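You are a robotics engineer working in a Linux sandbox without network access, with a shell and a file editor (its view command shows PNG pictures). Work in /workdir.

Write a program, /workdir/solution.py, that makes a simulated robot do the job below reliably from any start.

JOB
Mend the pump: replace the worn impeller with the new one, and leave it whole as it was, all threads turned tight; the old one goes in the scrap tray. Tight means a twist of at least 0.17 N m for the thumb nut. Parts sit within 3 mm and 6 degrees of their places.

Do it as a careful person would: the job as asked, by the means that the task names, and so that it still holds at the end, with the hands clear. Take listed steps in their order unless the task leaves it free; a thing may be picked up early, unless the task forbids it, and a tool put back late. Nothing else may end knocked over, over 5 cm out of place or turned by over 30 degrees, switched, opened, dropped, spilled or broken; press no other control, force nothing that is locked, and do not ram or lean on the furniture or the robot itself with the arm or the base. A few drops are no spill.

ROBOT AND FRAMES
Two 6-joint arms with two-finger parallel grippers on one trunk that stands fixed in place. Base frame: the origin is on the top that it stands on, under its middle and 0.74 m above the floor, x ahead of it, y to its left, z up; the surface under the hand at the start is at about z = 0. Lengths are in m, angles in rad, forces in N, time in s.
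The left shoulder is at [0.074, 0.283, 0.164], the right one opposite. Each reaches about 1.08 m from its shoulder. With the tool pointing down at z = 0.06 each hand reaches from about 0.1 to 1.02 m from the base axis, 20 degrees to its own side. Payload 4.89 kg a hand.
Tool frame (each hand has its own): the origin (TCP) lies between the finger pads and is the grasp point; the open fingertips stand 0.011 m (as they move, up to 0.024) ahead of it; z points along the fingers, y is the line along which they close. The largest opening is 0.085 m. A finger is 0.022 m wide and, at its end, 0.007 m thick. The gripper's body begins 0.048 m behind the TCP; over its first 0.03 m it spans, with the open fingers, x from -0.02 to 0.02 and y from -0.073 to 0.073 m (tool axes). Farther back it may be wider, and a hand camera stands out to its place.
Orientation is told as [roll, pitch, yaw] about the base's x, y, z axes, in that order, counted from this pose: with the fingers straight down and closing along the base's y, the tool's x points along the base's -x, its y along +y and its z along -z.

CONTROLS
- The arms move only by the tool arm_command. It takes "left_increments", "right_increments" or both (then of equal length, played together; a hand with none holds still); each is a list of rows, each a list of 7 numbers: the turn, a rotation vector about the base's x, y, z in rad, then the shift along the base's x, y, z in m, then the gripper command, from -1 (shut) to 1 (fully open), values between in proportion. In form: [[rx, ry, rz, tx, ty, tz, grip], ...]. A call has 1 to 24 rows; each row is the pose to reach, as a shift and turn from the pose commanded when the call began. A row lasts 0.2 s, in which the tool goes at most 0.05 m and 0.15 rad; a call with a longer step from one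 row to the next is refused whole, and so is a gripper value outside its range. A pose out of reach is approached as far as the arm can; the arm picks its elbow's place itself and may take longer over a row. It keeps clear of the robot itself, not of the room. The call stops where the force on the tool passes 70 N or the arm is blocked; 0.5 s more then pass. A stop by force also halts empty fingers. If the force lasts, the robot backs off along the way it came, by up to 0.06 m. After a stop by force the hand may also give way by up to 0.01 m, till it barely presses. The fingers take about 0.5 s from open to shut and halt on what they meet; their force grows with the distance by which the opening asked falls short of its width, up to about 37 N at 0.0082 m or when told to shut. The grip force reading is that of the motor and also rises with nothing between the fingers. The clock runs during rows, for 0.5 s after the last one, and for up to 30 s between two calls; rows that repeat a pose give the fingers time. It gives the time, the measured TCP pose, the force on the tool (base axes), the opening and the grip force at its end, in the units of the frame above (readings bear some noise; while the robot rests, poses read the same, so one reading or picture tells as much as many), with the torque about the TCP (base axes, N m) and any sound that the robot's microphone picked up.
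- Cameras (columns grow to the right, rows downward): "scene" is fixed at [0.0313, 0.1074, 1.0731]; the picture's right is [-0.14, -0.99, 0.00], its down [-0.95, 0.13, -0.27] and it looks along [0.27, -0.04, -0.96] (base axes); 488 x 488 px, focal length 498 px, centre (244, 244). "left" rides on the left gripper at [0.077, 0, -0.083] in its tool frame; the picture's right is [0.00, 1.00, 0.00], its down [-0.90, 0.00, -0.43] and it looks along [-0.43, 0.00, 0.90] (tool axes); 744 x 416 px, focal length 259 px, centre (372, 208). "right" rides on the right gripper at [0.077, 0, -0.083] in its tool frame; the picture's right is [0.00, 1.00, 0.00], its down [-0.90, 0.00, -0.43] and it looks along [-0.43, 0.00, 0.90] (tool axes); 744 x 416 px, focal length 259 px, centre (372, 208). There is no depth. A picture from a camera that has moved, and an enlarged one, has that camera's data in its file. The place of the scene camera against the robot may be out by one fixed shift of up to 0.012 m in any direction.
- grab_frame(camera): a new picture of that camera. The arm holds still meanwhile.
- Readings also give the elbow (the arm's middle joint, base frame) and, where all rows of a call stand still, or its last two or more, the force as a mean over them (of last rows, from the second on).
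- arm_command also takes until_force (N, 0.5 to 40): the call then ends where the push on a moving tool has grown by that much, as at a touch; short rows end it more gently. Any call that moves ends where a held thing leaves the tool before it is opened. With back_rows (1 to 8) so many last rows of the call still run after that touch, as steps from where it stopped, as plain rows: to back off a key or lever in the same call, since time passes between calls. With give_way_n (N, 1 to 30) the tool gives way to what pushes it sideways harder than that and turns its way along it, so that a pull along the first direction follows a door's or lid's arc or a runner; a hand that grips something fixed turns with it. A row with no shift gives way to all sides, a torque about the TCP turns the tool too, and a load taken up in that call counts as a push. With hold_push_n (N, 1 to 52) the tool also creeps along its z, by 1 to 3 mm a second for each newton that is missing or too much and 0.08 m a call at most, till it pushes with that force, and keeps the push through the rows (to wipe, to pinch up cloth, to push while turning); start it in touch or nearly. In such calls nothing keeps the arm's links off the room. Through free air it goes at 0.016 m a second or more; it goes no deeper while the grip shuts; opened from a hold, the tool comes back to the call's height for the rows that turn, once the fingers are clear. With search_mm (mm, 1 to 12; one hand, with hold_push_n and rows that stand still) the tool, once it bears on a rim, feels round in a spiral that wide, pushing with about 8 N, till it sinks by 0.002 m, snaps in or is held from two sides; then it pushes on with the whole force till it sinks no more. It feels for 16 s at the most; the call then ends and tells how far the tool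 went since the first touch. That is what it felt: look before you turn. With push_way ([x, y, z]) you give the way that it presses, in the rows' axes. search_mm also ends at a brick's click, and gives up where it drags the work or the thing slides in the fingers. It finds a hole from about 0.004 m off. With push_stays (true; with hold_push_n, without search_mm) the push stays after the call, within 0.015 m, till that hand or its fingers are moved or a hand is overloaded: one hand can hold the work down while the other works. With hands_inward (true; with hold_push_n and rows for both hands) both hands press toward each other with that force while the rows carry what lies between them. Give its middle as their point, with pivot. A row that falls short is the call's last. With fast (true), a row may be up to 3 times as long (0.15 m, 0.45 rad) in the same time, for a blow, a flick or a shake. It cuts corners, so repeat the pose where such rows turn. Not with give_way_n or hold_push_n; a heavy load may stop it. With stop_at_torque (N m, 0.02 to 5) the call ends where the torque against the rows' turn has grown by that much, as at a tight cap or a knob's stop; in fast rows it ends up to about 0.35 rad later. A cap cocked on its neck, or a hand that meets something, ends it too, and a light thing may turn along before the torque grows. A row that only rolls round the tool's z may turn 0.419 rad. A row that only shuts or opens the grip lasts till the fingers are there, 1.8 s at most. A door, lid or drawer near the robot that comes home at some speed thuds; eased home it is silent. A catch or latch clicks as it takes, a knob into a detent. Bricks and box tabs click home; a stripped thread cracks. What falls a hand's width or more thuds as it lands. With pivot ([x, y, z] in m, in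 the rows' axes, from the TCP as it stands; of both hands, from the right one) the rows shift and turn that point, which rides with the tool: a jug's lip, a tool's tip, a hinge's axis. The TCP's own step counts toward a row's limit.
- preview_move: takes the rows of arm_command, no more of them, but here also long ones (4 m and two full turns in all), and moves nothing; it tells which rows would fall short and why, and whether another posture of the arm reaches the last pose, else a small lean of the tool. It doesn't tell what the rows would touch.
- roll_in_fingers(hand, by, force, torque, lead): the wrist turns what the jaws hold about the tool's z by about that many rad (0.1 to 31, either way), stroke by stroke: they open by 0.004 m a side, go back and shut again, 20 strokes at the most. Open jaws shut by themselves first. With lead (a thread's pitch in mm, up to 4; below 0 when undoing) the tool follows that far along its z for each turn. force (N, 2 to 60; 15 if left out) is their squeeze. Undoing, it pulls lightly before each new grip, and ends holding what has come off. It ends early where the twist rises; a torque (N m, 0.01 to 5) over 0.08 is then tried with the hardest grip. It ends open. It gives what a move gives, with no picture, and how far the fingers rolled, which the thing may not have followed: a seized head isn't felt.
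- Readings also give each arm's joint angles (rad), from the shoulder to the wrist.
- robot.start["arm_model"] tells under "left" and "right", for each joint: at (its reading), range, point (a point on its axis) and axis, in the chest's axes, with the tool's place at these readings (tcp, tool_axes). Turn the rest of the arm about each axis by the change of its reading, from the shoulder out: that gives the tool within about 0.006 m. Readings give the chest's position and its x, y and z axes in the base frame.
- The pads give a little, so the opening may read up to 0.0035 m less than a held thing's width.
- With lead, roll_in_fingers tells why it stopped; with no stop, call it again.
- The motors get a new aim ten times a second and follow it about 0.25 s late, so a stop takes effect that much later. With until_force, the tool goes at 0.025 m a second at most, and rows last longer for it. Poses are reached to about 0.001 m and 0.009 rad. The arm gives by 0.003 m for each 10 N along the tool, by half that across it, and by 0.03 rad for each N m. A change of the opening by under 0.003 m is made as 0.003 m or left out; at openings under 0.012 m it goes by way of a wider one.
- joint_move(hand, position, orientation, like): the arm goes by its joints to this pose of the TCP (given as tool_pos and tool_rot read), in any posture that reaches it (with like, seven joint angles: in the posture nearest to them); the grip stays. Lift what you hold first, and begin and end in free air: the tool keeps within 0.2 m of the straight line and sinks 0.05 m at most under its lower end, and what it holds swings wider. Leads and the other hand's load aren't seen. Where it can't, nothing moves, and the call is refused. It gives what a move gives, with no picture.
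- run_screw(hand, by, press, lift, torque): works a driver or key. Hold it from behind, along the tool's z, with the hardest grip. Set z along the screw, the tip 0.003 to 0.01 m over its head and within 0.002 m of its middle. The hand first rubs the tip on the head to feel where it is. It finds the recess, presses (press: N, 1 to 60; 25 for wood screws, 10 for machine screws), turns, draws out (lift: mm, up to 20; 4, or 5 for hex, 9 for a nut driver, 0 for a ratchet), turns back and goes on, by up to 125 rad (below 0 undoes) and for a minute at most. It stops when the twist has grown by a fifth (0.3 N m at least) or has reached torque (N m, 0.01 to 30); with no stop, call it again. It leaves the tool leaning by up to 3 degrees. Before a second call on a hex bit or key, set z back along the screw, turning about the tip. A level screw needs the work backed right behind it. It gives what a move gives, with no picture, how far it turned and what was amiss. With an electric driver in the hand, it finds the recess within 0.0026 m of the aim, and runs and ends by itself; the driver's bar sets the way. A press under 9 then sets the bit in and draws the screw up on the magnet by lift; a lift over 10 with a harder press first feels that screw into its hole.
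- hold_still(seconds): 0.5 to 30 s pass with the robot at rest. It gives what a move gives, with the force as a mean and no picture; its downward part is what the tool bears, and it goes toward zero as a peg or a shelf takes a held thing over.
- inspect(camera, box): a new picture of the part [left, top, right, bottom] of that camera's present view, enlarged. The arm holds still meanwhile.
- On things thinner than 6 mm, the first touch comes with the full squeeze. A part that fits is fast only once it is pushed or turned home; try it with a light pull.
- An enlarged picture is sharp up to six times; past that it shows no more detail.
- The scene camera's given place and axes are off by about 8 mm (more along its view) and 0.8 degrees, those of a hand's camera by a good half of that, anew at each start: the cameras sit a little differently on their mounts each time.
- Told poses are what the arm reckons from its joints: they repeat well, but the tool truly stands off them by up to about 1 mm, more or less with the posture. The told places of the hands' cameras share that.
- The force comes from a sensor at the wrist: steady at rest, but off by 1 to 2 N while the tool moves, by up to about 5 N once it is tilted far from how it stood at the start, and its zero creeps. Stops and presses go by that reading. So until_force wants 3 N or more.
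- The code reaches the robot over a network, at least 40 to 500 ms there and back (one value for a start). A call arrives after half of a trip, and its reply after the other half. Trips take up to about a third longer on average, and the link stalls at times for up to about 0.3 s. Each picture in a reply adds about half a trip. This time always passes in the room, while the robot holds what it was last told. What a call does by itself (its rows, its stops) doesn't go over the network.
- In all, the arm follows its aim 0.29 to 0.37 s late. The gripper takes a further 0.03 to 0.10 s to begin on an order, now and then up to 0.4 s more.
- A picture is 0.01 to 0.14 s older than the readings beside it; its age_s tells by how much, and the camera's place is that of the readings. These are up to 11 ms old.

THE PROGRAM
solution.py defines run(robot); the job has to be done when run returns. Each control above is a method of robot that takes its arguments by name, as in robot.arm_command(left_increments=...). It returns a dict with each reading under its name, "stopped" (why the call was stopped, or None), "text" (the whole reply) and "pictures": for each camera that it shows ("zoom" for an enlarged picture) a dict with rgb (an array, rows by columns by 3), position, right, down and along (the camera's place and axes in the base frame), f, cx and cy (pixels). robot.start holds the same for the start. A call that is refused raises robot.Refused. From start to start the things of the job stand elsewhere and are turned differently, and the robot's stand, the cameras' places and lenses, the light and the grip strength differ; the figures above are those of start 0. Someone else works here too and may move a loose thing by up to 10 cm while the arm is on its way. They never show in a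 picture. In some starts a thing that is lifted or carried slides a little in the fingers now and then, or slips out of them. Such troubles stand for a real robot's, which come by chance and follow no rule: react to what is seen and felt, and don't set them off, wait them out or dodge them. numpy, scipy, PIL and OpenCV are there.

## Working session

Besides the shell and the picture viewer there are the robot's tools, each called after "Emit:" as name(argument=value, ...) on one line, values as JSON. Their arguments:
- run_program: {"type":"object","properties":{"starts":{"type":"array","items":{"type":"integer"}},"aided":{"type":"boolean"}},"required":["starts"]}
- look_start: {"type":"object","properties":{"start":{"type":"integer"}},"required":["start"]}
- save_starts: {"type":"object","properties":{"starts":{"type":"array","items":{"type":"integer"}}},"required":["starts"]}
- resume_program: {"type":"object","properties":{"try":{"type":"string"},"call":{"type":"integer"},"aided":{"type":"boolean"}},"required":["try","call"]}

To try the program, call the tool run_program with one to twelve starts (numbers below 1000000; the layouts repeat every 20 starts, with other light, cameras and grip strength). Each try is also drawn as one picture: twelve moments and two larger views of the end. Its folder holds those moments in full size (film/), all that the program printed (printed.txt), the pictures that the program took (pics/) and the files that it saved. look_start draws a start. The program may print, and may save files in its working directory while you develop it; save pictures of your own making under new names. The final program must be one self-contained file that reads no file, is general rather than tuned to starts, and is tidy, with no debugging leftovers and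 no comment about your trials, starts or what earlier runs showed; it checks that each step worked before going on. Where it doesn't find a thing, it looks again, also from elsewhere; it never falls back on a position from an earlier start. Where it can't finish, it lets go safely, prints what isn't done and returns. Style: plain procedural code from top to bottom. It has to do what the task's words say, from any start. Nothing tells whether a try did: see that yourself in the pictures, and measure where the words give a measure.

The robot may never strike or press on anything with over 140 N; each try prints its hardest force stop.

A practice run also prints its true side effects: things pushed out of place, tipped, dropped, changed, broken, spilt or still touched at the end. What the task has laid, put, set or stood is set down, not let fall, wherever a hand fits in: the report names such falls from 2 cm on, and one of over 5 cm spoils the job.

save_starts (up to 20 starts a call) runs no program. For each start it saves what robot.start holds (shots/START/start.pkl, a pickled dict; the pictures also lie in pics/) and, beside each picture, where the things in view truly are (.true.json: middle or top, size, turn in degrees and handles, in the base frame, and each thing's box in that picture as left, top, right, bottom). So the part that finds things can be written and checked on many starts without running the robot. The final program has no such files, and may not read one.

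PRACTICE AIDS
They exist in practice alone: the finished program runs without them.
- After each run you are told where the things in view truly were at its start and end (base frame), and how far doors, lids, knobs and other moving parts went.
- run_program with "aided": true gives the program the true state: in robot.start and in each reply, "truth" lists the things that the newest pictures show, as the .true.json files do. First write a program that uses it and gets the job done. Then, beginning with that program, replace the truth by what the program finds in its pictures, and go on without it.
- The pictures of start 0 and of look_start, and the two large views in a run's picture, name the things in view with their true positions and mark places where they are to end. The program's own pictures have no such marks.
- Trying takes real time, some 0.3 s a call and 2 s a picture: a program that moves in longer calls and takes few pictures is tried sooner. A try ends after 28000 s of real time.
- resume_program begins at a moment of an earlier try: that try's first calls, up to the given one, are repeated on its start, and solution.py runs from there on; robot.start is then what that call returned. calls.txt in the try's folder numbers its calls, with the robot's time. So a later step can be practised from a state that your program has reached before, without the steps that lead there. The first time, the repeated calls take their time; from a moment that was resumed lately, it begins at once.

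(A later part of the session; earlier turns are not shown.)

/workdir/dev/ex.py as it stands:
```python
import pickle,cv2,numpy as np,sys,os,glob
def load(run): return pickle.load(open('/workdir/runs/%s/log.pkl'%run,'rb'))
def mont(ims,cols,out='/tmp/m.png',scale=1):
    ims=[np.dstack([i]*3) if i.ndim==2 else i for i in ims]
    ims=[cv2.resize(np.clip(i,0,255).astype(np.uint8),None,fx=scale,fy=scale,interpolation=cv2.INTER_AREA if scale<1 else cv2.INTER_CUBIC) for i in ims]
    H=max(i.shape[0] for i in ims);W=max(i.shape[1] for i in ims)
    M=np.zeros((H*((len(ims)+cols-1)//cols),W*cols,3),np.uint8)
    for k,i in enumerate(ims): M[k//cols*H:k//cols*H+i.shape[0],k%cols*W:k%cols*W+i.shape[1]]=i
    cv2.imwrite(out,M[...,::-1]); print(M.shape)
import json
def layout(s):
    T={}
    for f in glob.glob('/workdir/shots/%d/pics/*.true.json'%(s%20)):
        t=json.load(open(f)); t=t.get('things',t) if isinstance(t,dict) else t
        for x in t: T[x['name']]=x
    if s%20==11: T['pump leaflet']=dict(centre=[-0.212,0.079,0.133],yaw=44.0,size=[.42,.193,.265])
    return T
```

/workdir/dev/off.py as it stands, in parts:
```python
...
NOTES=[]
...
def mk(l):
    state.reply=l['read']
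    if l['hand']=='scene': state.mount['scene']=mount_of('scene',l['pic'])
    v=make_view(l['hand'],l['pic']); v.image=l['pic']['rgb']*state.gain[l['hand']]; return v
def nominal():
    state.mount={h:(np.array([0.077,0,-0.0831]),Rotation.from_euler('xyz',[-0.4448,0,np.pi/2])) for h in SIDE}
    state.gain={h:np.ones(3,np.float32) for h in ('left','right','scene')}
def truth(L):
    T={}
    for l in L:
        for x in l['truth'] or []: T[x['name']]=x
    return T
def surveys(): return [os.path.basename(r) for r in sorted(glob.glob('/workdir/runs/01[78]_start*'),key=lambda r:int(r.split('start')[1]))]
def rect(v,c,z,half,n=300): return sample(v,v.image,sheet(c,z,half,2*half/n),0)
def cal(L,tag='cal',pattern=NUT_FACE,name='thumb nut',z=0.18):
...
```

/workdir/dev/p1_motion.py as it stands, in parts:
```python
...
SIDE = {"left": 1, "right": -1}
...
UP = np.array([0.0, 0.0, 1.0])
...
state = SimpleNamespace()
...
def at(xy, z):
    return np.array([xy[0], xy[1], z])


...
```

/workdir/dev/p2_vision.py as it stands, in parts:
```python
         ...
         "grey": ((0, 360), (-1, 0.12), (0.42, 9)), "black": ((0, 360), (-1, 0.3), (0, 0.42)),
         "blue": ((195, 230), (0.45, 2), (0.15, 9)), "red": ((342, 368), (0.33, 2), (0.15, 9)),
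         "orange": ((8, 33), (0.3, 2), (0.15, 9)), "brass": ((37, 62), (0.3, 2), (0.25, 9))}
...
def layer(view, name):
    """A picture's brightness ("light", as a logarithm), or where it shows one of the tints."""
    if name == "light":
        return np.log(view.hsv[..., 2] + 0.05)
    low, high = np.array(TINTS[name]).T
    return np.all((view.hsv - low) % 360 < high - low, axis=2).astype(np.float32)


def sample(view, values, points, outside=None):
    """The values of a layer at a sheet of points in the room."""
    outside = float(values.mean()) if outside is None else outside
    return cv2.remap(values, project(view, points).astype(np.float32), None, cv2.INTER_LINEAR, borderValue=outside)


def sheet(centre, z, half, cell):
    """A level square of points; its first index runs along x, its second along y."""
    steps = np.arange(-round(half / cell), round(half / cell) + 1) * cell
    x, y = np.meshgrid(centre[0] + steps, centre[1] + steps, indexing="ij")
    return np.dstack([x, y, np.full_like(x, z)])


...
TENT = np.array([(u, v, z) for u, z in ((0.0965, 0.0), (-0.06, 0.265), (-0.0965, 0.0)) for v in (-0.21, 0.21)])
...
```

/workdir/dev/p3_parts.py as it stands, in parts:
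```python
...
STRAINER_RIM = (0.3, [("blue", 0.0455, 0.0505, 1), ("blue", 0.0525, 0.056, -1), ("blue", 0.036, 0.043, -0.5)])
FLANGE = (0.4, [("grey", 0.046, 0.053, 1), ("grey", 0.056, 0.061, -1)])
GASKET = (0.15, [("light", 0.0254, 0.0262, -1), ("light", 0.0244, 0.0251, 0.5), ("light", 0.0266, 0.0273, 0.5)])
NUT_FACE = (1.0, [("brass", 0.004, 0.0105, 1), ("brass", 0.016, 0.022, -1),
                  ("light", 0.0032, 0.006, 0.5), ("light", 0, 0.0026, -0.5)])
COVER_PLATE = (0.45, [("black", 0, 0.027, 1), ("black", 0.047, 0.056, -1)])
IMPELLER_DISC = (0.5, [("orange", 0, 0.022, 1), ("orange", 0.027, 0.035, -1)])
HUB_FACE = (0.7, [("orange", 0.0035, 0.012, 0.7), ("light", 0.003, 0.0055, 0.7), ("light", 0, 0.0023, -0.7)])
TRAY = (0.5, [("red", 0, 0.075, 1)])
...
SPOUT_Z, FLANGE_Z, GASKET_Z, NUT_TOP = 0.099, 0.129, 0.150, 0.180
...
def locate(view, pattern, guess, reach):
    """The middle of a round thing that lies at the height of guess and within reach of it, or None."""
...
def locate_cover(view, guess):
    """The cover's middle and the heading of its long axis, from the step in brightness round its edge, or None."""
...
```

```bash
cd /workdir/dev; cat motion.py | sed -n 1,200p; cat aid.py; cat eF.py; cat eH.py; cat eD.py
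```

```text
from types import SimpleNamespace

import cv2
import numpy as np
from scipy.spatial.transform import Rotation

SIDE = {"left": 1, "right": -1}
OTHER = {"left": "right", "right": "left"}
DOWN = np.diag([-1.0, 1.0, -1.0])
UP = np.array([0.0, 0.0, 1.0])
TRAVEL_Z = 0.36
TWIST_LIMIT = 2.8

state = SimpleNamespace()


class Trouble(Exception):
    """A step did not work."""


def wrap(angle, period=2 * np.pi):
    return (angle + period / 2) % period - period / 2


def heading(angle):
    return np.array([np.cos(angle), np.sin(angle)])


def at(xy, z):
    return np.array([xy[0], xy[1], z])


def attitude(yaw, pitch=0.0):
    return Rotation.from_euler("xyz", [0.0, pitch, yaw]).as_matrix() @ DOWN


def arm_base(hand):
    return np.array([0.06, 0.42 * SIDE[hand]])


def neutral_yaw(hand, point):
    """The yaw at which the last wrist joint is centred, with the tool down over point."""
    x, y = point[:2] - arm_base(hand)
    return np.arctan2(y, x) + SIDE[hand] * np.arcsin(min(1.0, 0.1333 / np.hypot(x, y)))


def nearest_yaw(hand, point, yaw, period=2 * np.pi):
    neutral = neutral_yaw(hand, point)
    return neutral + wrap(yaw - neutral, period)


def reading(hand, name):
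    return state.reply[hand + "_" + name]


def position(hand):
    return np.array(reading(hand, "tool_pos"))


def axes(hand):
    return Rotation.from_euler("xyz", reading(hand, "tool_rot")).as_matrix() @ DOWN


def tool_yaw(hand):
    joints = reading(hand, "joint angles")
    rough = SIDE[hand] * (joints[6] - joints[0])
    return rough + wrap(reading(hand, "tool_rot")[2] - rough)


def lift_force(hand):
    return reading(hand, "wrist_force")[2]


def send(hand, steps, **options):
    """Play (turn, shift) steps, counted from the present pose; tell why the arm stopped, if it did."""
    rows = [[*map(float, turn), *map(float, shift), state.grip[hand]] for turn, shift in steps]
    state.reply = state.robot.arm_command(**{hand + "_increments": rows}, **options)
    return state.reply["stopped"]


def steps_to(hand, poses):
    here, turned = position(hand), axes(hand)
    return [(Rotation.from_matrix(r @ turned.T).as_rotvec(), p - here) for p, r in poses]


def line(hand, point, yaw, pitch, step):
    """Poses along the straight line from the present pose."""
    here, yaw0, pitch0 = position(hand), tool_yaw(hand), reading(hand, "tool_rot")[1]
    count = int(max(np.linalg.norm(point - here) / step, np.hypot(yaw - yaw0, pitch - pitch0) / 0.13)) + 1
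    return [(here + (point - here) * k, attitude(yaw0 + (yaw - yaw0) * k, pitch0 + (pitch - pitch0) * k))
            for k in np.arange(1, count + 1) / count]


def set_width(hand, width):
    state.grip[hand] = float(np.clip(width / 0.0425 - 1, -1, 1))


def jaws(hand, width):
    set_width(hand, width)
    send(hand, [(np.zeros(3), np.zeros(3))])
    return reading(hand, "opening")


def move(hand, point, yaw=None, pitch=0.0, step=0.045):
    """Go straight to a pose through free air."""
    yaw = tool_yaw(hand) if yaw is None else yaw
    for _ in range(8):
        poses = line(hand, point, yaw, pitch, step)
        stopped = send(hand, steps_to(hand, poses[:24]))
        if stopped:
            raise Trouble(stopped)
        if len(poses) <= 24:
            break
    if np.linalg.norm(position(hand) - point) > 0.012 or abs(tool_yaw(hand) - yaw) > 0.1:
        raise Trouble("the %s hand fell short of %s" % (hand, np.round(point, 3)))


def settle(hand, point, yaw=None):
    """Go to a pose and take out what error is left."""
    yaw = tool_yaw(hand) if yaw is None else yaw
    for _ in range(4):
        move(hand, point, yaw)
        if np.linalg.norm((position(hand) - point)[:2]) < 0.0003:
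            break


def shift(hand, by, step=0.02, **options):
    count = int(np.clip(np.ceil(np.linalg.norm(by) / step), 1, 24))
    return send(hand, [(np.zeros(3), by * k / count) for k in range(1, count + 1)], **options)


def roll(hand, angle, rise=0.0, step=0.4, **options):
    count = int(np.clip(np.ceil(abs(angle) / step), 1, 24))
    return send(hand, [(UP * angle * k / count, UP * rise * k / count) for k in range(1, count + 1)], **options)


def touch_down(hand, lowest, force=4.0):
    """Sink till something is felt, to lowest at the most; give the height reached."""
    shift(hand, UP * (lowest - position(hand)[2]), step=0.003, until_force=force)
    return position(hand)[2]


def rise(hand, z=TRAVEL_Z):
    if position(hand)[2] < z - 0.01:
        move(hand, at(position(hand), z))


def travel(hand, xy, yaw):
    rise(hand)
    move(hand, at(xy, TRAVEL_Z), yaw)


def rest(hand):
    rise(hand)
    point = np.array([0.45, 0.52 * SIDE[hand], 0.5])
    move(hand, point, neutral_yaw(hand, point))


def photo(hand):
    return state.robot.grab_frame(camera=hand)["pictures"][hand]


def project(picture, points):
    offset = points - np.asarray(picture["position"])
    depth = np.maximum(offset @ picture["along"], 1e-6)
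    return np.stack([picture["cx"] + picture["f"] * (offset @ picture["right"]) / depth,
                     picture["cy"] + picture["f"] * (offset @ picture["down"]) / depth], -1)


def begin(robot):
    state.robot, state.reply = robot, robot.start
    state.grip = {"left": 1.0, "right": 1.0}

import pickle
LOG=[]; T={}
def note(r):
    n=[x for x in r['truth'] if x['name']=='thumb nut']
    for x in r['truth']: T[x['name']]=x
    if n: T['nuts']=n
def look(h,tag,box=None):
    r=state.robot.grab_frame(camera=h) if box is None else state.robot.inspect(camera=h,box=box)
    pic=list(r['pictures'].values())[0]
    LOG.append(dict(tag=tag,pic=pic,truth=r.get('truth'),read={k:v for k,v in state.reply.items() if k not in('pictures','text','truth')},hand=h))
    if r.get('truth'): note(r)
    return pic
def dump(): pickle.dump(LOG,open('log.pkl','wb'))
def C(n): return np.array(T[n].get('centre',T[n].get('top')))
def pt(h,*names):
    look(h,'check'); print('   TRUE',[(x['name'][:9],x['centre'],x['yaw'],x['tilt']) for x in LOG[-1]['truth'] if x['name'] in names])
def show(h,tag=''):
    r=state.reply
    print(tag,'t',r['time_s'],r[h+'_tool_pos'],r[h+'_tool_rot'],'F',r[h+'_wrist_force'],'T',r[h+'_torque'],'o',r[h+'_opening'],'g',r[h+'_grasp_force'],(r['stopped'] or '')[:150],r.get('heard') or '')
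def rehold(robot):
    for h in SIDE:
        o=robot.start[h+'_opening']; state.grip[h]=1.0 if o>0.083 else (-1.0 if robot.start[h+'_grasp_force']>5 else o/0.0425-1)
def run(robot):
    begin(robot); rehold(robot)
    if 'truth' in robot.start: note(robot.start)
    try: job(robot)
    finally:
        dump(); print('.\n'*3)
def survey():
    for h in SIDE: rise(h,0.5)
    for h in sorted(SIDE,key=lambda h:-position(h)[1]*SIDE[h]): rest(h)
    for h in SIDE:
        p=np.array([0.42,0.2*SIDE[h],0.52]); f=neutral_yaw(h,p)
        for a in (-2.1,0,2.1): move(h,p,f+a); look(h,'survey')
        rest(h)
    look('scene','scene')
def pinch(o,c,sp):
    y=sp+np.pi; R=attitude(y,-0.5); p=at(c+0.057*heading(sp),0.099)-0.013*R[:,2]; a=p-0.16*R[:,2]; y=nearest_yaw(o,p-0.242*R[:,2],y)
    set_width(o,0.035); travel(o,a,np.clip(y,neutral_yaw(o,a)-2.8,neutral_yaw(o,a)+2.8)); move(o,a,y,-0.5); move(o,p-0.03*R[:,2],y,-0.5); look(o,'spout')
    shift(o,p-position(o),step=0.004,until_force=5); jaws(o,0); show(o,'pinch')
def unpinch(o):
    jaws(o,0.035); shift(o,-0.2*axes(o)[:,2],step=0.04); rest(o)
def calviews(h,c,tag):
    f=neutral_yaw(h,c); set_width(h,0.085); travel(h,c,f-2.4)
    for a,dx,dy,z in ((-2.4,0,0,0.28),(-1.2,-0.04,0.03,0.28),(0,0,-0.04,0.28),(1.2,0.04,0,0.28),(2.4,0,0,0.225),(0.8,0.03,0.03,0.225),(-0.8,0,0,0.225),(-2.4,0.03,-0.03,0.225)):
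        try: move(h,at(c+dx*heading(f+a)+dy*heading(f+a+np.pi/2),z),f+a)
        except Trouble as e: print(e)
        look(h,tag)
def job(robot):
    survey()
    c=C('pump strainer')[:2]; sp=np.radians(T['pump strainer']['yaw']+90)
    tip=c+0.18*heading(sp); o=max(SIDE,key=lambda k:abs(wrap(sp-neutral_yaw(k,tip)))); h=OTHER[o]; s=SIDE[h]; f=neutral_yaw(h,c)
    set_width(h,0.085); travel(h,c,f-2.36)
    for a in (-2.36,-0.79,0.79,2.36): move(h,at(c,0.25),f+a); look(h,'strainer')
    y=f+np.clip(wrap(sp-f),-2.8,2.8); set_width(h,0.045); move(h,at(c,0.25),y); settle(h,at(c,0.214)); pinch(o,c,sp); jaws(h,0)
    out=[]
    for i in range(12):
        shift(h,UP*0.0015); out.append((lift_force(h),state.reply.get('heard')))
        if state.reply.get('heard'): break
    print('pull',out); unpinch(o)
    p=np.array([0.5,0.6*s]); travel(h,p,neutral_yaw(h,p)); look(h,'carry'); move(h,at(p,0.10)); touch_down(h,0.07); show(h,'park'); jaws(h,0.045); move(h,at(p,0.125)); look(h,'strainer_parked')
    calviews(h,c,'cal'); nuts=[np.array(n['centre']) for n in T['nuts']]; set_width(h,0.034)
    for k,n in enumerate(nuts):
        look(h,'nuts'); n=min([np.array(x['centre']) for x in T['nuts']],key=lambda q:np.linalg.norm(q-n)); f=neutral_yaw(h,n)
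        move(h,at(n,0.225),f); look(h,'over_nut'); settle(h,at(n,0.194)); jaws(h,0); show(h,'nut')
        if k==0: shift(h,-UP*0.012,step=0.003); show(h,'pressed')
        out=[]
        for i in range(12): roll(h,0.04 if i<8 else 0.15); out.append((reading(h,'torque')[2],lift_force(h)))
        print('break',out); pt(h,'roof cooler pump','thumb nut')
        if k==0: shift(h,UP*0.012)
        jaws(h,0.034); move(h,at(n,0.225))
    n=min([np.array(x['centre']) for x in T['nuts']],key=lambda q:np.linalg.norm(q-n)); f=neutral_yaw(h,n)
    for i in range(8):
        jaws(h,0.032); roll(h,f-2.8-tool_yaw(h)); move(h,at(n,0.194+0.00089*i)); jaws(h,0); roll(h,5.6,0.00089)
    shift(h,UP*0.004); show(h,'free'); move(h,at(n,0.24),f+2.8); look(h,'nut_held'); pt(h,'roof cooler pump','thumb nut','pump cover')
    k=T['pump cover']; a=np.radians(k['yaw']); n=min([C('pump cover')[:2]+e*0.036*heading(a) for e in (1,-1)],key=lambda q:np.linalg.norm(q-n[:2]))
    settle(h,at(n+[0.001,0],0.213)); touch_down(h,0.19); show(h,'on stud'); pt(h,'roof cooler pump','thumb nut')
    shift(h,-UP*0.001); show(h)
    for i in range(10):
        st=roll(h,-5.6,-0.00089,stop_at_torque=0.08); show(h,'on%d'%i)
        if st: break
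        z=position(h)[2]; jaws(h,0.032); roll(h,f+2.8-tool_yaw(h)); move(h,at(n,z)); jaws(h,0)
        if i<2: pt(h,'roof cooler pump','thumb nut')
    pt(h,'roof cooler pump','thumb nut')
    z=position(h)[2]; jaws(h,0.032); roll(h,f+2-tool_yaw(h)); move(h,at(n,0.194)); jaws(h,0); shift(h,-UP*0.012,step=0.003)
    out=[]
    for i in range(25):
        roll(h,-0.04); out.append(reading(h,'torque')[2])
        if out[-1]>0.42: break
    print('tight',out,lift_force(h)); pt(h,'roof cooler pump','thumb nut')
    shift(h,UP*0.012); jaws(h,0.034); move(h,at(n,0.225))
def survey():
    for h in SIDE: rise(h,0.5)
    for h in sorted(SIDE,key=lambda h:-position(h)[1]*SIDE[h]): rest(h)
    for h in SIDE:
        p=np.array([0.42,0.2*SIDE[h],0.52]); f=neutral_yaw(h,p)
        for a in (-2.1,0,2.1): move(h,p,f+a); look(h,'survey')
        rest(h)
    look('scene','scene')

def job(robot):
    survey()
    if 'pump strainer' not in T: return
    c=C('pump strainer')[:2]; h='left' if c[1]>0 else 'right'; f=neutral_yaw(h,c)
    travel(h,c+[0.004,-0.003],f-2.36)
    for a in (-2.36,-0.79,0.79,2.36): move(h,at(c+[0.004,-0.003],0.26),f+a); look(h,'strainer')
    rise(h)
T={}
def look(h,tag,box=None):
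    r=snap(h,tag,box)
    n=[x for x in r['truth'] if x['name']=='thumb nut']
    for x in r['truth']: T[x['name']]=x
    if n: T['nuts']=n
    return r
def pt(*names):
    print('   TRUE',[(x['name'][:9],x['centre'],x['yaw'],x['tilt']) for x in LOG[-1]['truth'] if x['name'] in names])
def C(n): return np.array(T[n].get('centre',T[n].get('top')))
def boxd(p,x):
    a=np.radians(x['yaw']); d=p-np.array(x.get('centre',x.get('top')))[:2]; u=np.array([np.cos(a)*d[0]+np.sin(a)*d[1],-np.sin(a)*d[0]+np.cos(a)*d[1]])
    return np.linalg.norm(np.maximum(np.abs(u)-np.array(x['size'][:2])/2,0))
USED=[]
def place(h,c,sp,r):
    s=1 if h=='left' else -1; best=None
    for x in np.arange(-0.1,0.85,0.02):
      for y in np.arange(-0.45,0.45,0.02):
        p=np.array([x,y])
        if np.hypot(*p)<0.17 or np.hypot(x-0.06,y-0.42*s)<0.30 or np.hypot(x-0.06,y+0.42*s)<0.25 or x<0.1: continue
        ok=all(boxd(p,v)>(0.10 if k=='pump leaflet' else 0.11 if k=='roof cooler pump' else r) for k,v in T.items() if k in('pump leaflet','roof cooler pump','scrap','teapot crown','spares board','new impeller'))
        if not ok or any(np.linalg.norm(p-q)<r+rr for q,rr in USED): continue
        cost=np.linalg.norm(p-c[:2])+0.3*np.hypot(x-0.06,y-0.42*s)+(0.3 if np.linalg.norm(p-c[:2]-0.15*np.array([np.cos(sp),np.sin(sp)]))<0.11 else 0)
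        if best is None or cost<best[0]: best=(cost,p)
    USED.append((best[1],r)); return best[1]
def near(h,p,yaw,period=2*np.pi):
    f=phi(h,p); return f+(yaw-f+period/2)%period-period/2
def over(h,p,yaw=None,w=None,z=0.30):
    q=S.cmd[h][0]
    if q[2]<z-0.02: fly(h,[q[0],q[1],z])
    fly(h,[p[0],p[1],z],phi(h,p) if yaw is None else yaw,w=w)
def down(h,z0,z1,f=4):
    p=S.cmd[h][0]; fly(h,[p[0],p[1],z0]); go(h,[p[0],p[1],z1],step=0.003,until_force=f); S.cmd[h]=(np.array([p[0],p[1],pose(h)[0][2]]),rot(yawof(h))); print('down',S.r[h+'_tool_pos'],S.r[h+'_wrist_force'],bool(S.r['stopped']),S.r.get('heard'))
def creep(h,dz,n,tag):
    out=[]
    for i in range(n):
        fly(h,S.cmd[h][0]+[0,0,dz]); out.append((S.r[h+'_tool_pos'][2],S.r[h+'_wrist_force'][2],S.r.get('heard')))
        if S.r.get('heard') or abs(S.r[h+'_wrist_force'][2])>42: break
    print(tag,out)
def stroke(h,a,b,dz,w,**kw):
    p=S.cmd[h][0]; fly(h,p,a,w=w); fly(h,p,a,w=0); 
    n=int(np.ceil(abs(b-a)/0.41))
    rows=[[0,0,(b-a)*i/n,0,0,dz*i/n,-1] for i in range(1,n+1)]
    try: S.r=S.robot.arm_command(**{h+'_increments':rows},**kw)
    except S.robot.Refused as e:
        print('refused',e); n=int(np.ceil(abs(b-a)/0.41)); rows=[[0,0,(b-a)*i/n,0,0,0,-1] for i in range(1,n+1)]+[[0,0,b-a,0,0,dz,-1]]
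        S.r=S.robot.arm_command(**{h+'_increments':rows},**kw)
    S.cmd[h]=(p+[0,0,dz],rot(b))
    if S.r['stopped']: S.cmd[h]=pose(h); S.cmd[h]=(p,rot(yawof(h)))
    print('stroke',S.r['time_s'],S.r[h+'_tool_pos'],S.r[h+'_joint angles'][6],S.r[h+'_wrist_force'],S.r[h+'_torque'],S.r[h+'_opening'],(S.r['stopped'] or '')[:70],S.r.get('heard'))
def pinch(o,c,sp):
    e=np.array([np.cos(sp),np.sin(sp),0]); th=0.5; R=rot(sp+np.pi,-th); p=np.array([c[0],c[1],0.099])+0.057*e-0.013*R[:,2]
    a=p-0.16*R[:,2]; over(o,a,near(o,a-0.1*R[:,2],sp+np.pi),w=0.035,z=0.36); go(o,a,R); go(o,p-0.03*R[:,2]); look(o,'spout')
    go(o,p,step=0.004,until_force=5); show(o,'at spout'); print(p,S.r[o+'_joint angles']); go(o,w=0,hold=1); show(o,'pinch'); return R
def unpinch(o,R):
    go(o,w=0.035,hold=1); go(o,S.cmd[o][0]-0.2*R[:,2]); p=S.cmd[o][0]; go(o,[p[0],p[1],0.40],rot(yawof(o))); rest(o)
def rest(o):
    p=[0.45,0.50*(1 if o=='left' else -1),0.48]; fly(o,p,phi(o,p))
def run(robot):
    init(robot)
    try: job(robot)
    finally: dump()
def job(robot):
    for x in robot.start['truth']: T[x['name']]=x
    c=C('pump strainer'); yaw=np.radians(T['pump strainer']['yaw']); sp=yaw+np.pi/2
    tip=c[:2]+0.2*np.array([np.cos(sp),np.sin(sp)])
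    sc={k:abs((sp-phi(k,tip)+np.pi)%(2*np.pi)-np.pi) for k in('left','right')}; print(sc)
    h='left' if C('new impeller')[1]>0 else 'right'; o='right' if h=='left' else 'left'
    if sc[o]<0.6: h,o=o,h
    print('worker',h)
    rest(o); over(h,c,phi(h,c)+1.5,z=0.45); look(h,'survey'); over(h,c,phi(h,c)-1.5,z=0.45); look(h,'survey'); look('scene','scene')
    ps,pc,p1,p2=place(h,c,sp,0.075),place(h,c,sp,0.06),place(h,c,sp,0.035),place(h,c,sp,0.035); print(ps,pc,p1,p2)
    ys=near(h,c,sp); over(h,c,ys,w=0.045); fly(h,[c[0],c[1],0.214])
    R=pinch(o,c,sp); fly(h,S.cmd[h][0],w=0); show(h,'knob')
    creep(h,0.002,14,'pull'); show(o); look('scene','pulled'); pt('roof cooler pump','pump strainer')
    unpinch(o,R)
    over(h,ps,near(h,ps,ys)); down(h,0.092,0.07); fly(h,S.cmd[h][0],w=0.045); fly(h,S.cmd[h][0]+[0,0,0.05]); look(h,'strainer_parked')
    c=C('pump cover'); over(h,c,phi(h,c)+2.6,w=0.085); fly(h,[c[0],c[1],0.26])
    for a in (2.6,0.5,-1.6): fly(h,S.cmd[h][0],phi(h,c)+a); look(h,'cal')
    fly(h,[c[0],c[1],0.21],phi(h,c)-2.6)
    for a in (-2.6,-0.5,1.6): fly(h,S.cmd[h][0],phi(h,c)+a); look(h,'cal')
    for k,pp in ((0,p1),(1,p2)):
        look(h,'nuts'); n=np.array(T['nuts'][k]['centre']); f=phi(h,n)
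        over(h,n,f-2.8,w=0.035,z=0.23); look(h,'over_nut',[292,140,452,300]); fly(h,[n[0],n[1],0.194])
        for i in range(8): stroke(h,f-2.8,f+2.8,0.00089,0.032)
        creep(h,0.0015,4,'nutpull')
        if S.r[h+'_wrist_force'][2]<-6: print('nut stuck'); return
        fly(h,S.cmd[h][0]+[0,0,0.015]); look(h,'nut_held',[292,170,452,330]); pt('pump cover','thumb nut')
        over(h,pp); down(h,0.05,0.03); fly(h,S.cmd[h][0],w=0.035); fly(h,S.cmd[h][0]+[0,0,0.04]); look(h,'nut_parked')
        over(h,c)
    look(h,'cover'); c=C('pump cover'); yc=near(h,c,np.radians(T['pump cover']['yaw']),np.pi)
    over(h,c,yc,w=0.045); fly(h,[c[0],c[1],0.21]); look(h,'cover'); fly(h,[c[0],c[1],0.180]); fly(h,S.cmd[h][0],w=0); fly(h,[c[0],c[1],0.21],step=0.01); look(h,'cover_held')
    over(h,pc,near(h,pc,yc)); down(h,0.04,0.02); fly(h,S.cmd[h][0],w=0.045); fly(h,S.cmd[h][0]+[0,0,0.04]); look(h,'cover_parked')
    over(h,c,ys,w=0.025); fly(h,[c[0],c[1],0.21]); look(h,'worn'); look(h,'worn',[292,140,452,300]); c=C('worn impeller')
    fly(h,[c[0],c[1],0.176]); fly(h,S.cmd[h][0],w=0); show(h,'hub'); creep(h,0.002,9,'imp pull'); look(h,'worn_held'); pt('roof cooler pump','worn impeller')
    if S.r[h+'_wrist_force'][2]<-10:
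        fly(h,[c[0],c[1],0.176],step=0.005); R=pinch(o,c,sp); creep(h,0.002,14,'imp pull2'); show(o); look(h,'worn_held'); pt('roof cooler pump','worn impeller'); unpinch(o,R)
    t=C('scrap'); over(h,t); look(h,'tray'); down(h,0.055,0.03); fly(h,S.cmd[h][0],w=0.03)
    over(h,c,w=0.085); fly(h,[c[0],c[1],0.21]); look(h,'bare'); look(h,'bare',[292,140,452,300])
    go(h,*look_pose([c[0],c[1],0.15],0.14,yawof(h),-0.6)); look(h,'bare_side',[272,100,472,300]); go(h,[c[0],c[1],0.3],rot(yawof(h)))
    m=C('new impeller'); print(T['new impeller']); over(h,m); fly(h,[m[0],m[1],0.08],w=0.03); look(h,'new'); m=C('new impeller')
    if T['new impeller']['tilt']>1: return
    fly(h,[m[0],m[1],m[2]+0.027]); fly(h,S.cmd[h][0],w=0); show(h,'new'); over(h,c); look(h,'new_held'); c=C('roof cooler pump'); a=np.radians(T['roof cooler pump']['yaw']+90); c=c-0.0065*np.array([np.cos(a),np.sin(a),0])
    fly(h,[c[0],c[1],0.205]); look(h,'new_held',[292,170,452,330]); down(h,0.2,0.174); creep(h,-0.0015,10,'imp push'); look(h,'new_in'); pt('roof cooler pump','new impeller')
    fly(h,[c[0],c[1],pose(h)[0][2]],w=0.03); fly(h,[c[0],c[1],0.21]); look(h,'new_in')
```

```bash
cd /workdir/dev; nproc; time python3 t5.py
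```

```text
2
017_start20 leaf [1. 4.] -1 [3. 1.] [-2. -3.] [-1.  1.] or 0.86 0.05 
numpy/_core/fromnumeric.py:3860: RuntimeWarning: Mean of empty slice.
  return _methods._mean(a, axis=axis, dtype=dtype,
numpy/_core/_methods.py:144: RuntimeWarning: invalid value encountered in scalar divide
  ret = ret.dtype.type(ret / rcount)
Traceback (most recent call last):
  File "/workdir/dev/t5.py", line 10, in <module>
    NOTES.clear(); h,m,N=cal(L,'strainer',STRAINER_RIM,'pump strainer',0.185); sc=np.round([n[2] for n in NOTES[:-1]],2)
                         ~~~^^^^^^^^^^^^^^^^^^^^^^^^^^^^^^^^^^^^^^^^^^^^^^^^^
  File "/workdir/dev/off.py", line 32, in cal
    return h,fit_mount(h,S,N),N
             ~~~~~~~~~^^^^^^^
  File "parts", line 572, in fit_mount
ValueError: zero-size array to reduction operation maximum which has no identity

real	0m3.247s
user	0m3.198s
sys	0m0.315s
```

```bash
cd /workdir/dev; cat > t10.py <<'E'
from off import *
ims=[]
for r in surveys()[:20:2]:
    L=load(r); T=truth(L[:11]); nominal()
    V=[mk(l) for l in L if l['tag'] in('survey','scene')]
    c=at(T['pump strainer']['centre'],0.185)
    for l in [l for l in L if l['tag']=='strainer'][:2]:
        v=mk(l); ims.append(rect(v,c,0.185,0.08,240)); ims.append(sample(v,layer(v,'blue'),sheet(c,0.185,0.08,0.16/240),0)*255)
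mont(ims,8)
E
python3 t10.py
```

```text
(1205, 1928, 3)
```

View /tmp/m.png

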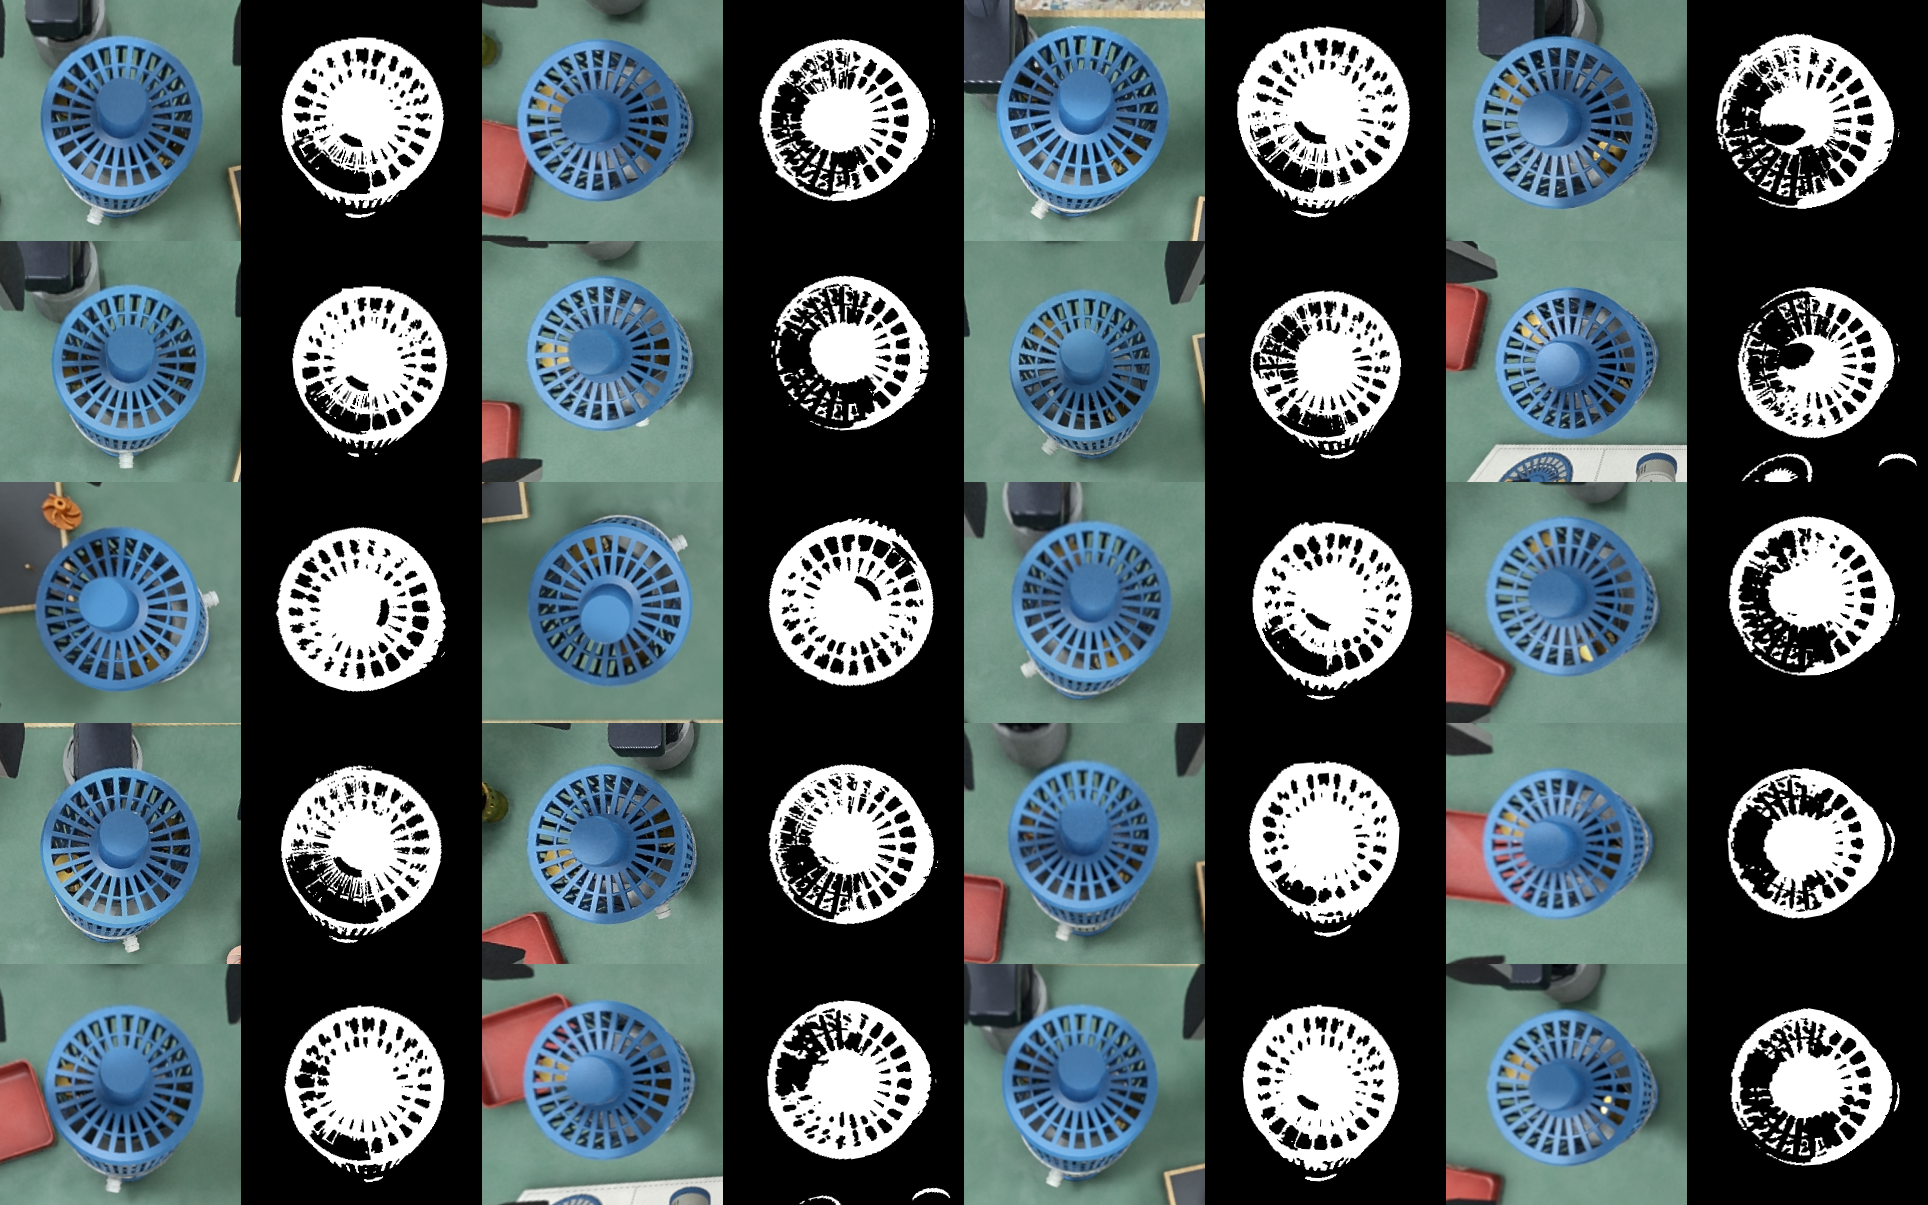

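```bash
cd /workdir/dev; cat > t10.py <<'E'
from off import *
ims=[]
H=[]
for r in surveys():
    L=load(r); T=truth(L[:11]); nominal()
    V=[mk(l) for l in L if l['tag'] in('survey','scene')]
    c=at(T['pump strainer']['centre'],0.185)
    for l in [l for l in L if l['tag']=='strainer']:
        v=mk(l); P=sheet(c,0.185,0.012,0.001); 
        P=sheet(c,0.185,0.045,0.0005); hsv=sample(v,v.hsv,P,0).reshape(-1,3); rr=np.linalg.norm(P-c,axis=2).ravel()
        m=(rr<0.045)&(hsv[:,2]>0.45)&(hsv[:,0]>180)
        H.append(np.percentile(hsv[m][:,:2],[2,50,98],axis=0).T.ravel())
H=np.array(H); print(H.min(0),H.max(0),sep='\n')
E
python3 t10.py
```

```text
[190.42286072 207.13546753 210.31371368   0.07577027   0.46162561   0.6339624 ]
[207.00618896 210.87393188 275.30164429   0.35332838   0.57515013   0.7378761 ]
```

```bash
cd /workdir/dev; sed -i 's/"blue": ((195, 230), (0.45, 2), (0.15, 9))/"blue": ((195, 222), (0.27, 2), (0.3, 9))/' p2_vision.py
sed -i 's/^STRAINER_RIM = .*/STRAINER_RIM = (0.6, [("blue", 0.047, 0.052, 0.6), ("blue", 0.054, 0.06, -0.6), ("blue", 0, 0.052, 0.6), ("blue", 0.054, 0.075, -0.6)])/' p3_parts.py; python3 t5.py
```

```text
017_start20 leaf [1. 4.] -1 [3. 1.] [-2. -3.] [-1.  1.] or 0.86 0.05 strainer [0.2 0.4] [0.9  0.93 0.94 0.9 ] spout 0.69 0.00 1.0  4.1s
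017_start21 leaf [7. 3.] -1 [6. 1.] [-4. -6.] [8. 0.] or 0.70 0.04 strainer [-0.3  0.7] [1.03 1.02 0.98 0.98] spout 0.66 0.00 -0.5  3.9s
017_start22 leaf [4. 4.] -1 [ 3. -9.] [-3. -4.] [ 2. -3.] or 0.83 0.04 
numpy/_core/fromnumeric.py:3860: RuntimeWarning: Mean of empty slice.
  return _methods._mean(a, axis=axis, dtype=dtype,
numpy/_core/_methods.py:144: RuntimeWarning: invalid value encountered in scalar divide
  ret = ret.dtype.type(ret / rcount)
Traceback (most recent call last):
  File "/workdir/dev/t5.py", line 10, in <module>
    NOTES.clear(); h,m,N=cal(L,'strainer',STRAINER_RIM,'pump strainer',0.185); sc=np.round([n[2] for n in NOTES[:-1]],2)
                         ~~~^^^^^^^^^^^^^^^^^^^^^^^^^^^^^^^^^^^^^^^^^^^^^^^^^
  File "/workdir/dev/off.py", line 32, in cal
    return h,fit_mount(h,S,N),N
             ~~~~~~~~~^^^^^^^
  File "parts", line 572, in fit_mount
ValueError: zero-size array to reduction operation maximum which has no identity
```

```bash
cd /workdir/dev; cat > t10.py <<'E'
from off import *
ims=[]
for r in ['017_start22']:
    L=load(r); T=truth(L[:11]); nominal()
    V=[mk(l) for l in L if l['tag'] in('survey','scene')]
    c=at(T['pump strainer']['centre'],0.185); print(c,[(l['tag'],l['hand']) for l in L])
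    for l in [l for l in L if l['tag']=='strainer']:
        v=mk(l); ims.append(rect(v,c,0.185,0.08,240)); ims.append(sample(v,layer(v,'blue'),sheet(c,0.185,0.08,0.16/240),0)*255); print(locate(v,STRAINER_RIM,c,0.03),NOTES[-1][2],state.gain, np.median(sample(v,v.hsv,sheet(c,0.185,0.012,0.001),0).reshape(-1,3),0))
mont(ims,4)
E
python3 t10.py
```

```text
[0.142 0.089 0.185] [('survey', 'left'), ('survey', 'left'), ('survey', 'left'), ('survey', 'right'), ('survey', 'right'), ('survey', 'right'), ('scene', 'scene'), ('strainer', 'left'), ('strainer', 'left'), ('strainer', 'left'), ('strainer', 'left')]
None 0.5597535818815231 {'left': array([0.9734513 , 0.94666666, 0.9202899 ], dtype=float32), 'right': array([1.1956521, 1.1639345, 1.1043478], dtype=float32), 'scene': array([1.0784314, 1.0757576, 1.0583333], dtype=float32)} [208.77527     0.5666702   0.7794454]
None 0.5399711802601814 {'left': array([0.90909094, 0.8819876 , 0.8581081 ], dtype=float32), 'right': array([1.1956521, 1.1639345, 1.1043478], dtype=float32), 'scene': array([1.0784314, 1.0757576, 1.0583333], dtype=float32)} [210.38283      0.59906584   0.5774266 ]
None 0.5503165125846863 {'left': array([0.9734513 , 0.9403973 , 0.91366905], dtype=float32), 'right': array([1.1956521, 1.1639345, 1.1043478], dtype=float32), 'scene': array([1.0784314, 1.0757576, 1.0583333], dtype=float32)} [210.56377     0.6244328   0.570142 ]
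None 0.5870290771126747 {'left': array([0.95652175, 0.9281046 , 0.9007092 ], dtype=float32), 'right': array([1.1956521, 1.1639345, 1.1043478], dtype=float32), 'scene': array([1.0784314, 1.0757576, 1.0583333], dtype=float32)} [207.84628     0.5609789   0.7476023]
(482, 964, 3)
```

```bash
cd /workdir/dev; sed -i 's/^STRAINER_RIM = .*/STRAINER_RIM = (0.4, [("blue", 0.044, 0.048, 0.25), ("blue", 0.044, 0.052, 0.25), ("blue", 0.044, 0.056, 0.25),\n                      ("blue", 0.044, 0.06, 0.25), ("blue", 0.06, 0.075, -1)])/' p3_parts.py; python3 t5.py
```

```text
017_start20 leaf [1. 4.] -1 [3. 1.] [-2. -3.] [-1.  1.] or 0.86 0.05 strainer [0.4 0.1] [0.75 0.75 0.75 0.73] spout 0.66 0.00 1.5  4.0s
017_start21 leaf [7. 3.] -1 [6. 1.] [-4. -6.] [8. 0.] or 0.70 0.04 strainer [-0.5  0.8] [0.77 0.76 0.74 0.75] spout 0.63 0.00 0.5  4.0s
017_start22 leaf [4. 4.] -1 [ 3. -9.] [-3. -4.] [ 2. -3.] or 0.83 0.04 strainer [-0.2  0.1] [0.67 0.67 0.67 0.66] spout 0.61 0.00 0.5  4.1s
017_start23 leaf [-5. -3.] -2 [-4.  2.] [-3. 10.] [-2.  2.] or 0.80 0.04 strainer [ 0.  -0.3] [0.76 0.76 0.78 0.73] spout 0.64 0.00 1.0  3.9s
017_start24 leaf [ 3. -1.] 0 [ 3. -3.] [ 0. -4.] [-1. -2.] or 0.61 0.04 strainer [-0.   0.2] [0.78 0.78 0.77 0.76] spout 0.60 0.00 0.0  3.7s
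017_start25 leaf [5. 2.] -1 [ 1. -6.] [4. 0.] [2. 1.] or 0.74 0.05 strainer [-1.  -0.1] [0.71 0.73 0.63 0.7 ] spout 0.59 0.00 1.0  3.5s
017_start26 leaf [ 3. -1.] -1 [4. 5.] [1. 4.] [-0.  2.] or 0.77 0.05 strainer [0.3 1.1] [0.7  0.69 0.62 0.72] spout 0.52 0.00 0.0  3.6s
017_start27 leaf [3. 2.] 0 [ 3. -2.] [-1. -4.] [0. 3.] or 0.73 0.04 strainer [ 0.7 -0. ] [0.75 0.77 0.74 0.71] spout 0.65 0.00 -0.5  3.6s
017_start28 leaf [-6.  4.] 2 [-11.   7.] [-4.  8.] [-3.  0.] or 0.60 0.05 strainer [-0.3  0. ] [0.73 0.72 0.74 0.74] spout 0.63 0.05 1.5  4.0s
017_start29 leaf [1. 0.] -1 [-3.  1.] [ 5. 10.] [-3. -2.] or 0.72 0.04 strainer [-0.4 -0.6] [0.74 0.72 0.74 0.76] spout 0.60 0.00 0.5  3.8s
018_start30 leaf [0. 3.] 0 [1. 2.] [-3. -4.] [-4.  5.] or 0.83 0.04 strainer [0.1 0.8] [0.8  0.8  0.77 0.77] spout 0.69 0.00 -1.0  3.9s
018_start31 leaf [-12.   3.] -1 [9. 4.] [4. 5.] [4. 2.] or 0.56 0.08 strainer [-0.3 -0.3] [0.73 0.75 0.75 0.75] spout 0.63 0.00 -0.0  3.8s
018_start32 leaf [7. 6.] -2 [ 9. -2.] [-0. -8.] [ 1. -2.] or 0.70 0.04 strainer [ 0.5 -0.2] [0.73 0.76 0.7  0.7 ] spout 0.64 0.00 1.5  3.9s
018_start33 leaf [8. 7.] -1 [2. 0.] [ 3. -5.] [-1.  0.] or 0.82 0.03 strainer [-0.8 -0. ] [0.75 0.75 0.74 0.73] spout 0.68 0.00 -0.5  3.7s
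018_start34 leaf [10.  0.] 1 [ 5. -1.] [-1. -2.] [ 2. -2.] or 0.77 0.03 strainer [ 0.4 -0.7] [0.74 0.7  0.73 0.72] spout 0.46 0.00 -0.5  4.3s
018_start35 leaf [1. 2.] -1 [ 7. -4.] [3. 4.] [ 5. -9.] or 0.60 0.04 strainer [-0.3  0.4] [0.71 0.71 0.69 0.69] spout 0.35 0.00 2.5  3.9s
018_start36 leaf [1. 1.] 0 [-2.  1.] [ -2. -10.] [2. 0.] or 0.84 0.03 strainer [-0.7 -0.1] [0.79 0.77 0.73 0.77] spout 0.65 0.00 0.0  3.9s
018_start37 leaf [4. 2.] 0 [3. 0.] [ 6. -1.] [-3. -4.] or 0.76 0.06 strainer [-0.7 -0.6] [0.75 0.73 0.71 0.73] spout 0.49 0.00 0.5  3.8s
018_start38 leaf [3. 2.] -1 [ 3. -9.] [ 2. -6.] [ 1. -8.] or 0.77 0.04 strainer [-0.4  0.1] [0.8  0.8  0.79 0.79] spout 0.69 0.00 -1.0  3.7s
018_start39 leaf [6. 3.] 0 [3. 0.] [ 1. -2.] [ 0. -1.] or 0.55 0.04 strainer [-0.7  0.3] [0.76 0.78 0.74 0.74] spout 0.59 0.00 -0.5  3.6s
013_start11 leaf [-24.  -2.] -2 [9. 4.] [-1.  0.] [ 4. -3.] or 0.49 0.04 strainer [2.2 1. ] [0.68] spout 0.65 0.00 1.0  2.0s
014_start8 leaf [-1. -3.] 1 [-6.  2.] [1. 3.] [ 2. -5.] or 0.48 0.04 strainer [1.  0.5] [0.76 0.74 0.75 0.77] spout 0.68 0.00 0.0  3.6s
014_start3 leaf [-3. -6.] -1 [-4. -3.] [-3. 10.] [-2.  2.] or 0.75 0.04 strainer [-0.8 -0.7] [0.74 0.75 0.76 0.78] spout 0.64 0.00 -0.5  3.7s
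```

```bash
cd /workdir/dev; cat > t11.py <<'E'
from off import *
L=load('012_start5'); print([(i,l['tag'],l['hand']) for i,l in enumerate(L)])
for l in L:
    for h in SIDE:
        if h+'_joint angles' not in l['read']: print('no joints')
h,m,N=cal(L); print(h,m,N,NOTES[-1])
state.leaflet=Rotation.from_rotvec(UP*0).apply(TENT)+[2,2,0]
ims=[]
def tr(l,n):
    return [x for x in l['truth'] if x['name']==n]
for l in L:
    t=l['tag']
    if t not in('cover','cover_parked','worn','bare','tray','new','new_in','strainer_parked','nut_parked','cover_held','new_held','worn_held','nut_held'): continue
    v=mk(l); NOTES.clear(); print(t,np.round(v.poses[l['hand']][0],3),round(v.focal))
    P=np.array([.302,.107])
    def go(name,pat,g,reach=0.02):
        r=locate(v,pat,g+[0.004,-0.003,0],reach); print('   ',name,'%.2f'%NOTES[-1][2],np.round((NOTES[-1][3]-g)*1000,1)); 
    if t in('cover','worn','bare','new_in','new_held'):
        go('flange',FLANGE,at(P,FLANGE_Z),0.1); go('gasket',GASKET,at(P,GASKET_Z),0.008); ims.append(rect(v,P,0.15,0.075))
    if t in('cover','cover_parked'):
        x=tr(l,'pump cover')[0]; g=at(x['centre'],0.152 if t=='cover' else 0.002); go('plate',COVER_PLATE,g,0.1); locate_cover(v,g+[0.003,0.002,0]); print('   cover',NOTES[-1][1],np.round((NOTES[-1][2]-g)*1000,1),NOTES[-1][3],x['yaw']%180); ims.append(rect(v,g,g[2],0.075))
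    if t=='new':
        x=tr(l,'new impeller')[0]; g=at(x['centre'],0.012); go('disc',IMPELLER_DISC,g,0.1); go('hub',HUB_FACE,at(g,0.033),0.012); ims.append(rect(v,g,0.033,0.04))
    if t=='tray':
        x=tr(l,'scrap')[0]; g=at(x.get('centre',x.get('top')),0.008); go('tray',TRAY,g,0.1); ims.append(rect(v,g,0.008,0.2)); print(x)
    if t=='strainer_parked':
        x=tr(l,'pump strainer')[0]; g=at(x['centre'],0.054); go('str',STRAINER_RIM,g,0.1); ims.append(rect(v,g,g[2],0.1))
    if t=='nut_parked':
        for x in tr(l,'thumb nut'):
            g=at(x['centre'],0.026)
            if x['centre'][2]<0.05: go('nut',NUT_FACE,g,0.02); ims.append(rect(v,g,g[2],0.04))
mont(ims,6)
E
python3 t11.py
```

```text
[(0, 'survey', 'right'), (1, 'survey', 'right'), (2, 'scene', 'scene'), (3, 'spout', 'left'), (4, 'pulled', 'scene'), (5, 'strainer_parked', 'right'), (6, 'cal', 'right'), (7, 'cal', 'right'), (8, 'cal', 'right'), (9, 'cal', 'right'), (10, 'cal', 'right'), (11, 'cal', 'right'), (12, 'nuts', 'right'), (13, 'over_nut', 'right'), (14, 'nut_held', 'right'), (15, 'nut_parked', 'right'), (16, 'nuts', 'right'), (17, 'over_nut', 'right'), (18, 'nut_held', 'right'), (19, 'nut_parked', 'right'), (20, 'cover', 'right'), (21, 'cover', 'right'), (22, 'cover_held', 'right'), (23, 'cover_parked', 'right'), (24, 'worn', 'right'), (25, 'worn', 'right'), (26, 'worn_held', 'right'), (27, 'tray', 'right'), (28, 'bare', 'right'), (29, 'bare', 'right'), (30, 'bare_side', 'right'), (31, 'new', 'right'), (32, 'new_held', 'right'), (33, 'new_held', 'right'), (34, 'new_in', 'right'), (35, 'new_in', 'right')]
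right [array([0.3197349 , 0.07378973, 0.18      ]), array([0.34890553, 0.00759157, 0.18      ])] [array([0.32 , 0.074, 0.18 ]), array([0.348, 0.008, 0.18 ])] ('mount', 'right', 12, np.float64(0.07484998879251684), np.float64(0.3902725961095953), array([-0.75373895,  3.34035942, 12.90411348, -2.90738557,  0.0471722 , -5.26284892]))
strainer_parked [ 0.2   -0.07   0.133] 259
    str 0.80 [0.2 0.5 0. ]
nut_held [0.32  0.074 0.222] 674
nut_parked [ 0.36  -0.13   0.082] 259
    nut 1.66 [-0.4  0.2  0. ]
nut_held [0.282 0.137 0.223] 674
nut_parked [ 0.42  -0.19   0.082] 259
    nut 1.80 [-1.  -0.4  0. ]
    nut 1.68 [0. 0. 0.]
cover [0.334 0.042 0.3  ] 259
    flange 0.75 [-1.8  1.6  0. ]
    gasket 0.04 [-2. -1.  0.]
    plate 0.62 [  2.9 -14.    0. ]
   cover 0.75428927 [-1.  -0.1  0. ] 122.19805241897741 123.0
cover [0.302 0.107 0.21 ] 259
    flange 0.79 [-1.2  0.1  0. ]
    gasket 0.06 [-3.4  0.6  0. ]
    plate 0.67 [-1.6 -0.7  0. ]
   cover 0.7632846 [-0.7  0.7  0. ] 123.70339977420056 123.0
cover_held [0.302 0.107 0.21 ] 259
cover_parked [0.16 0.11 0.07] 259
    plate 0.82 [-2.9 -4.7  0. ]
   cover 0.34289408 [ 0.2 -2.7  0. ] 128.0325602461638 123.0
worn [0.302 0.107 0.21 ] 259
    flange 0.73 [-1.  -0.3  0. ]
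    gasket 0.17 [-0.6 -0.2  0. ]
worn [0.302 0.107 0.21 ] 674
    flange 0.60 [1.7 0.1 0. ]
    gasket 0.73 [-0.2 -0.2  0. ]
worn_held [0.302 0.107 0.194] 259
tray [ 0.306 -0.23   0.3  ] 259
    tray 0.88 [1.3 4.1 0. ]
{'name': 'scrap', 'top': [0.306, -0.23, 0.004], 'size': [0.144, 0.114], 'yaw': -108.0}
bare [0.303 0.107 0.21 ] 259
    flange 0.90 [-1.   0.8  0. ]
    gasket 0.18 [-0.6  0.   0. ]
bare [0.303 0.107 0.21 ] 674
    flange 0.75 [-0.2  1.8  0. ]
    gasket 0.76 [-0.4  0.2  0. ]
new [0.329 0.219 0.08 ] 259
    disc 1.00 [0.7 0.7 0. ]
    hub 1.42 [0.2 0.  0. ]
new_held [0.302 0.107 0.303] 259
    flange 0.80 [-4.5  1.   0. ]
    gasket 0.03 [-0.6  0.2  0. ]
new_held [0.298 0.108 0.208] 674
    flange 0.48 [-2.   3.9  0. ]
    gasket 0.47 [-3.6  1.   0. ]
new_in [0.298 0.108 0.179] 259
    flange 0.68 [-3.5  2.4  0. ]
    gasket 0.22 [-3.6  1.   0. ]
new_in [0.297 0.107 0.21 ] 259
    flange 0.81 [-3.5  1.8  0. ]
    gasket 0.16 [-3.6  1.2  0. ]
(1204, 1806, 3)
```

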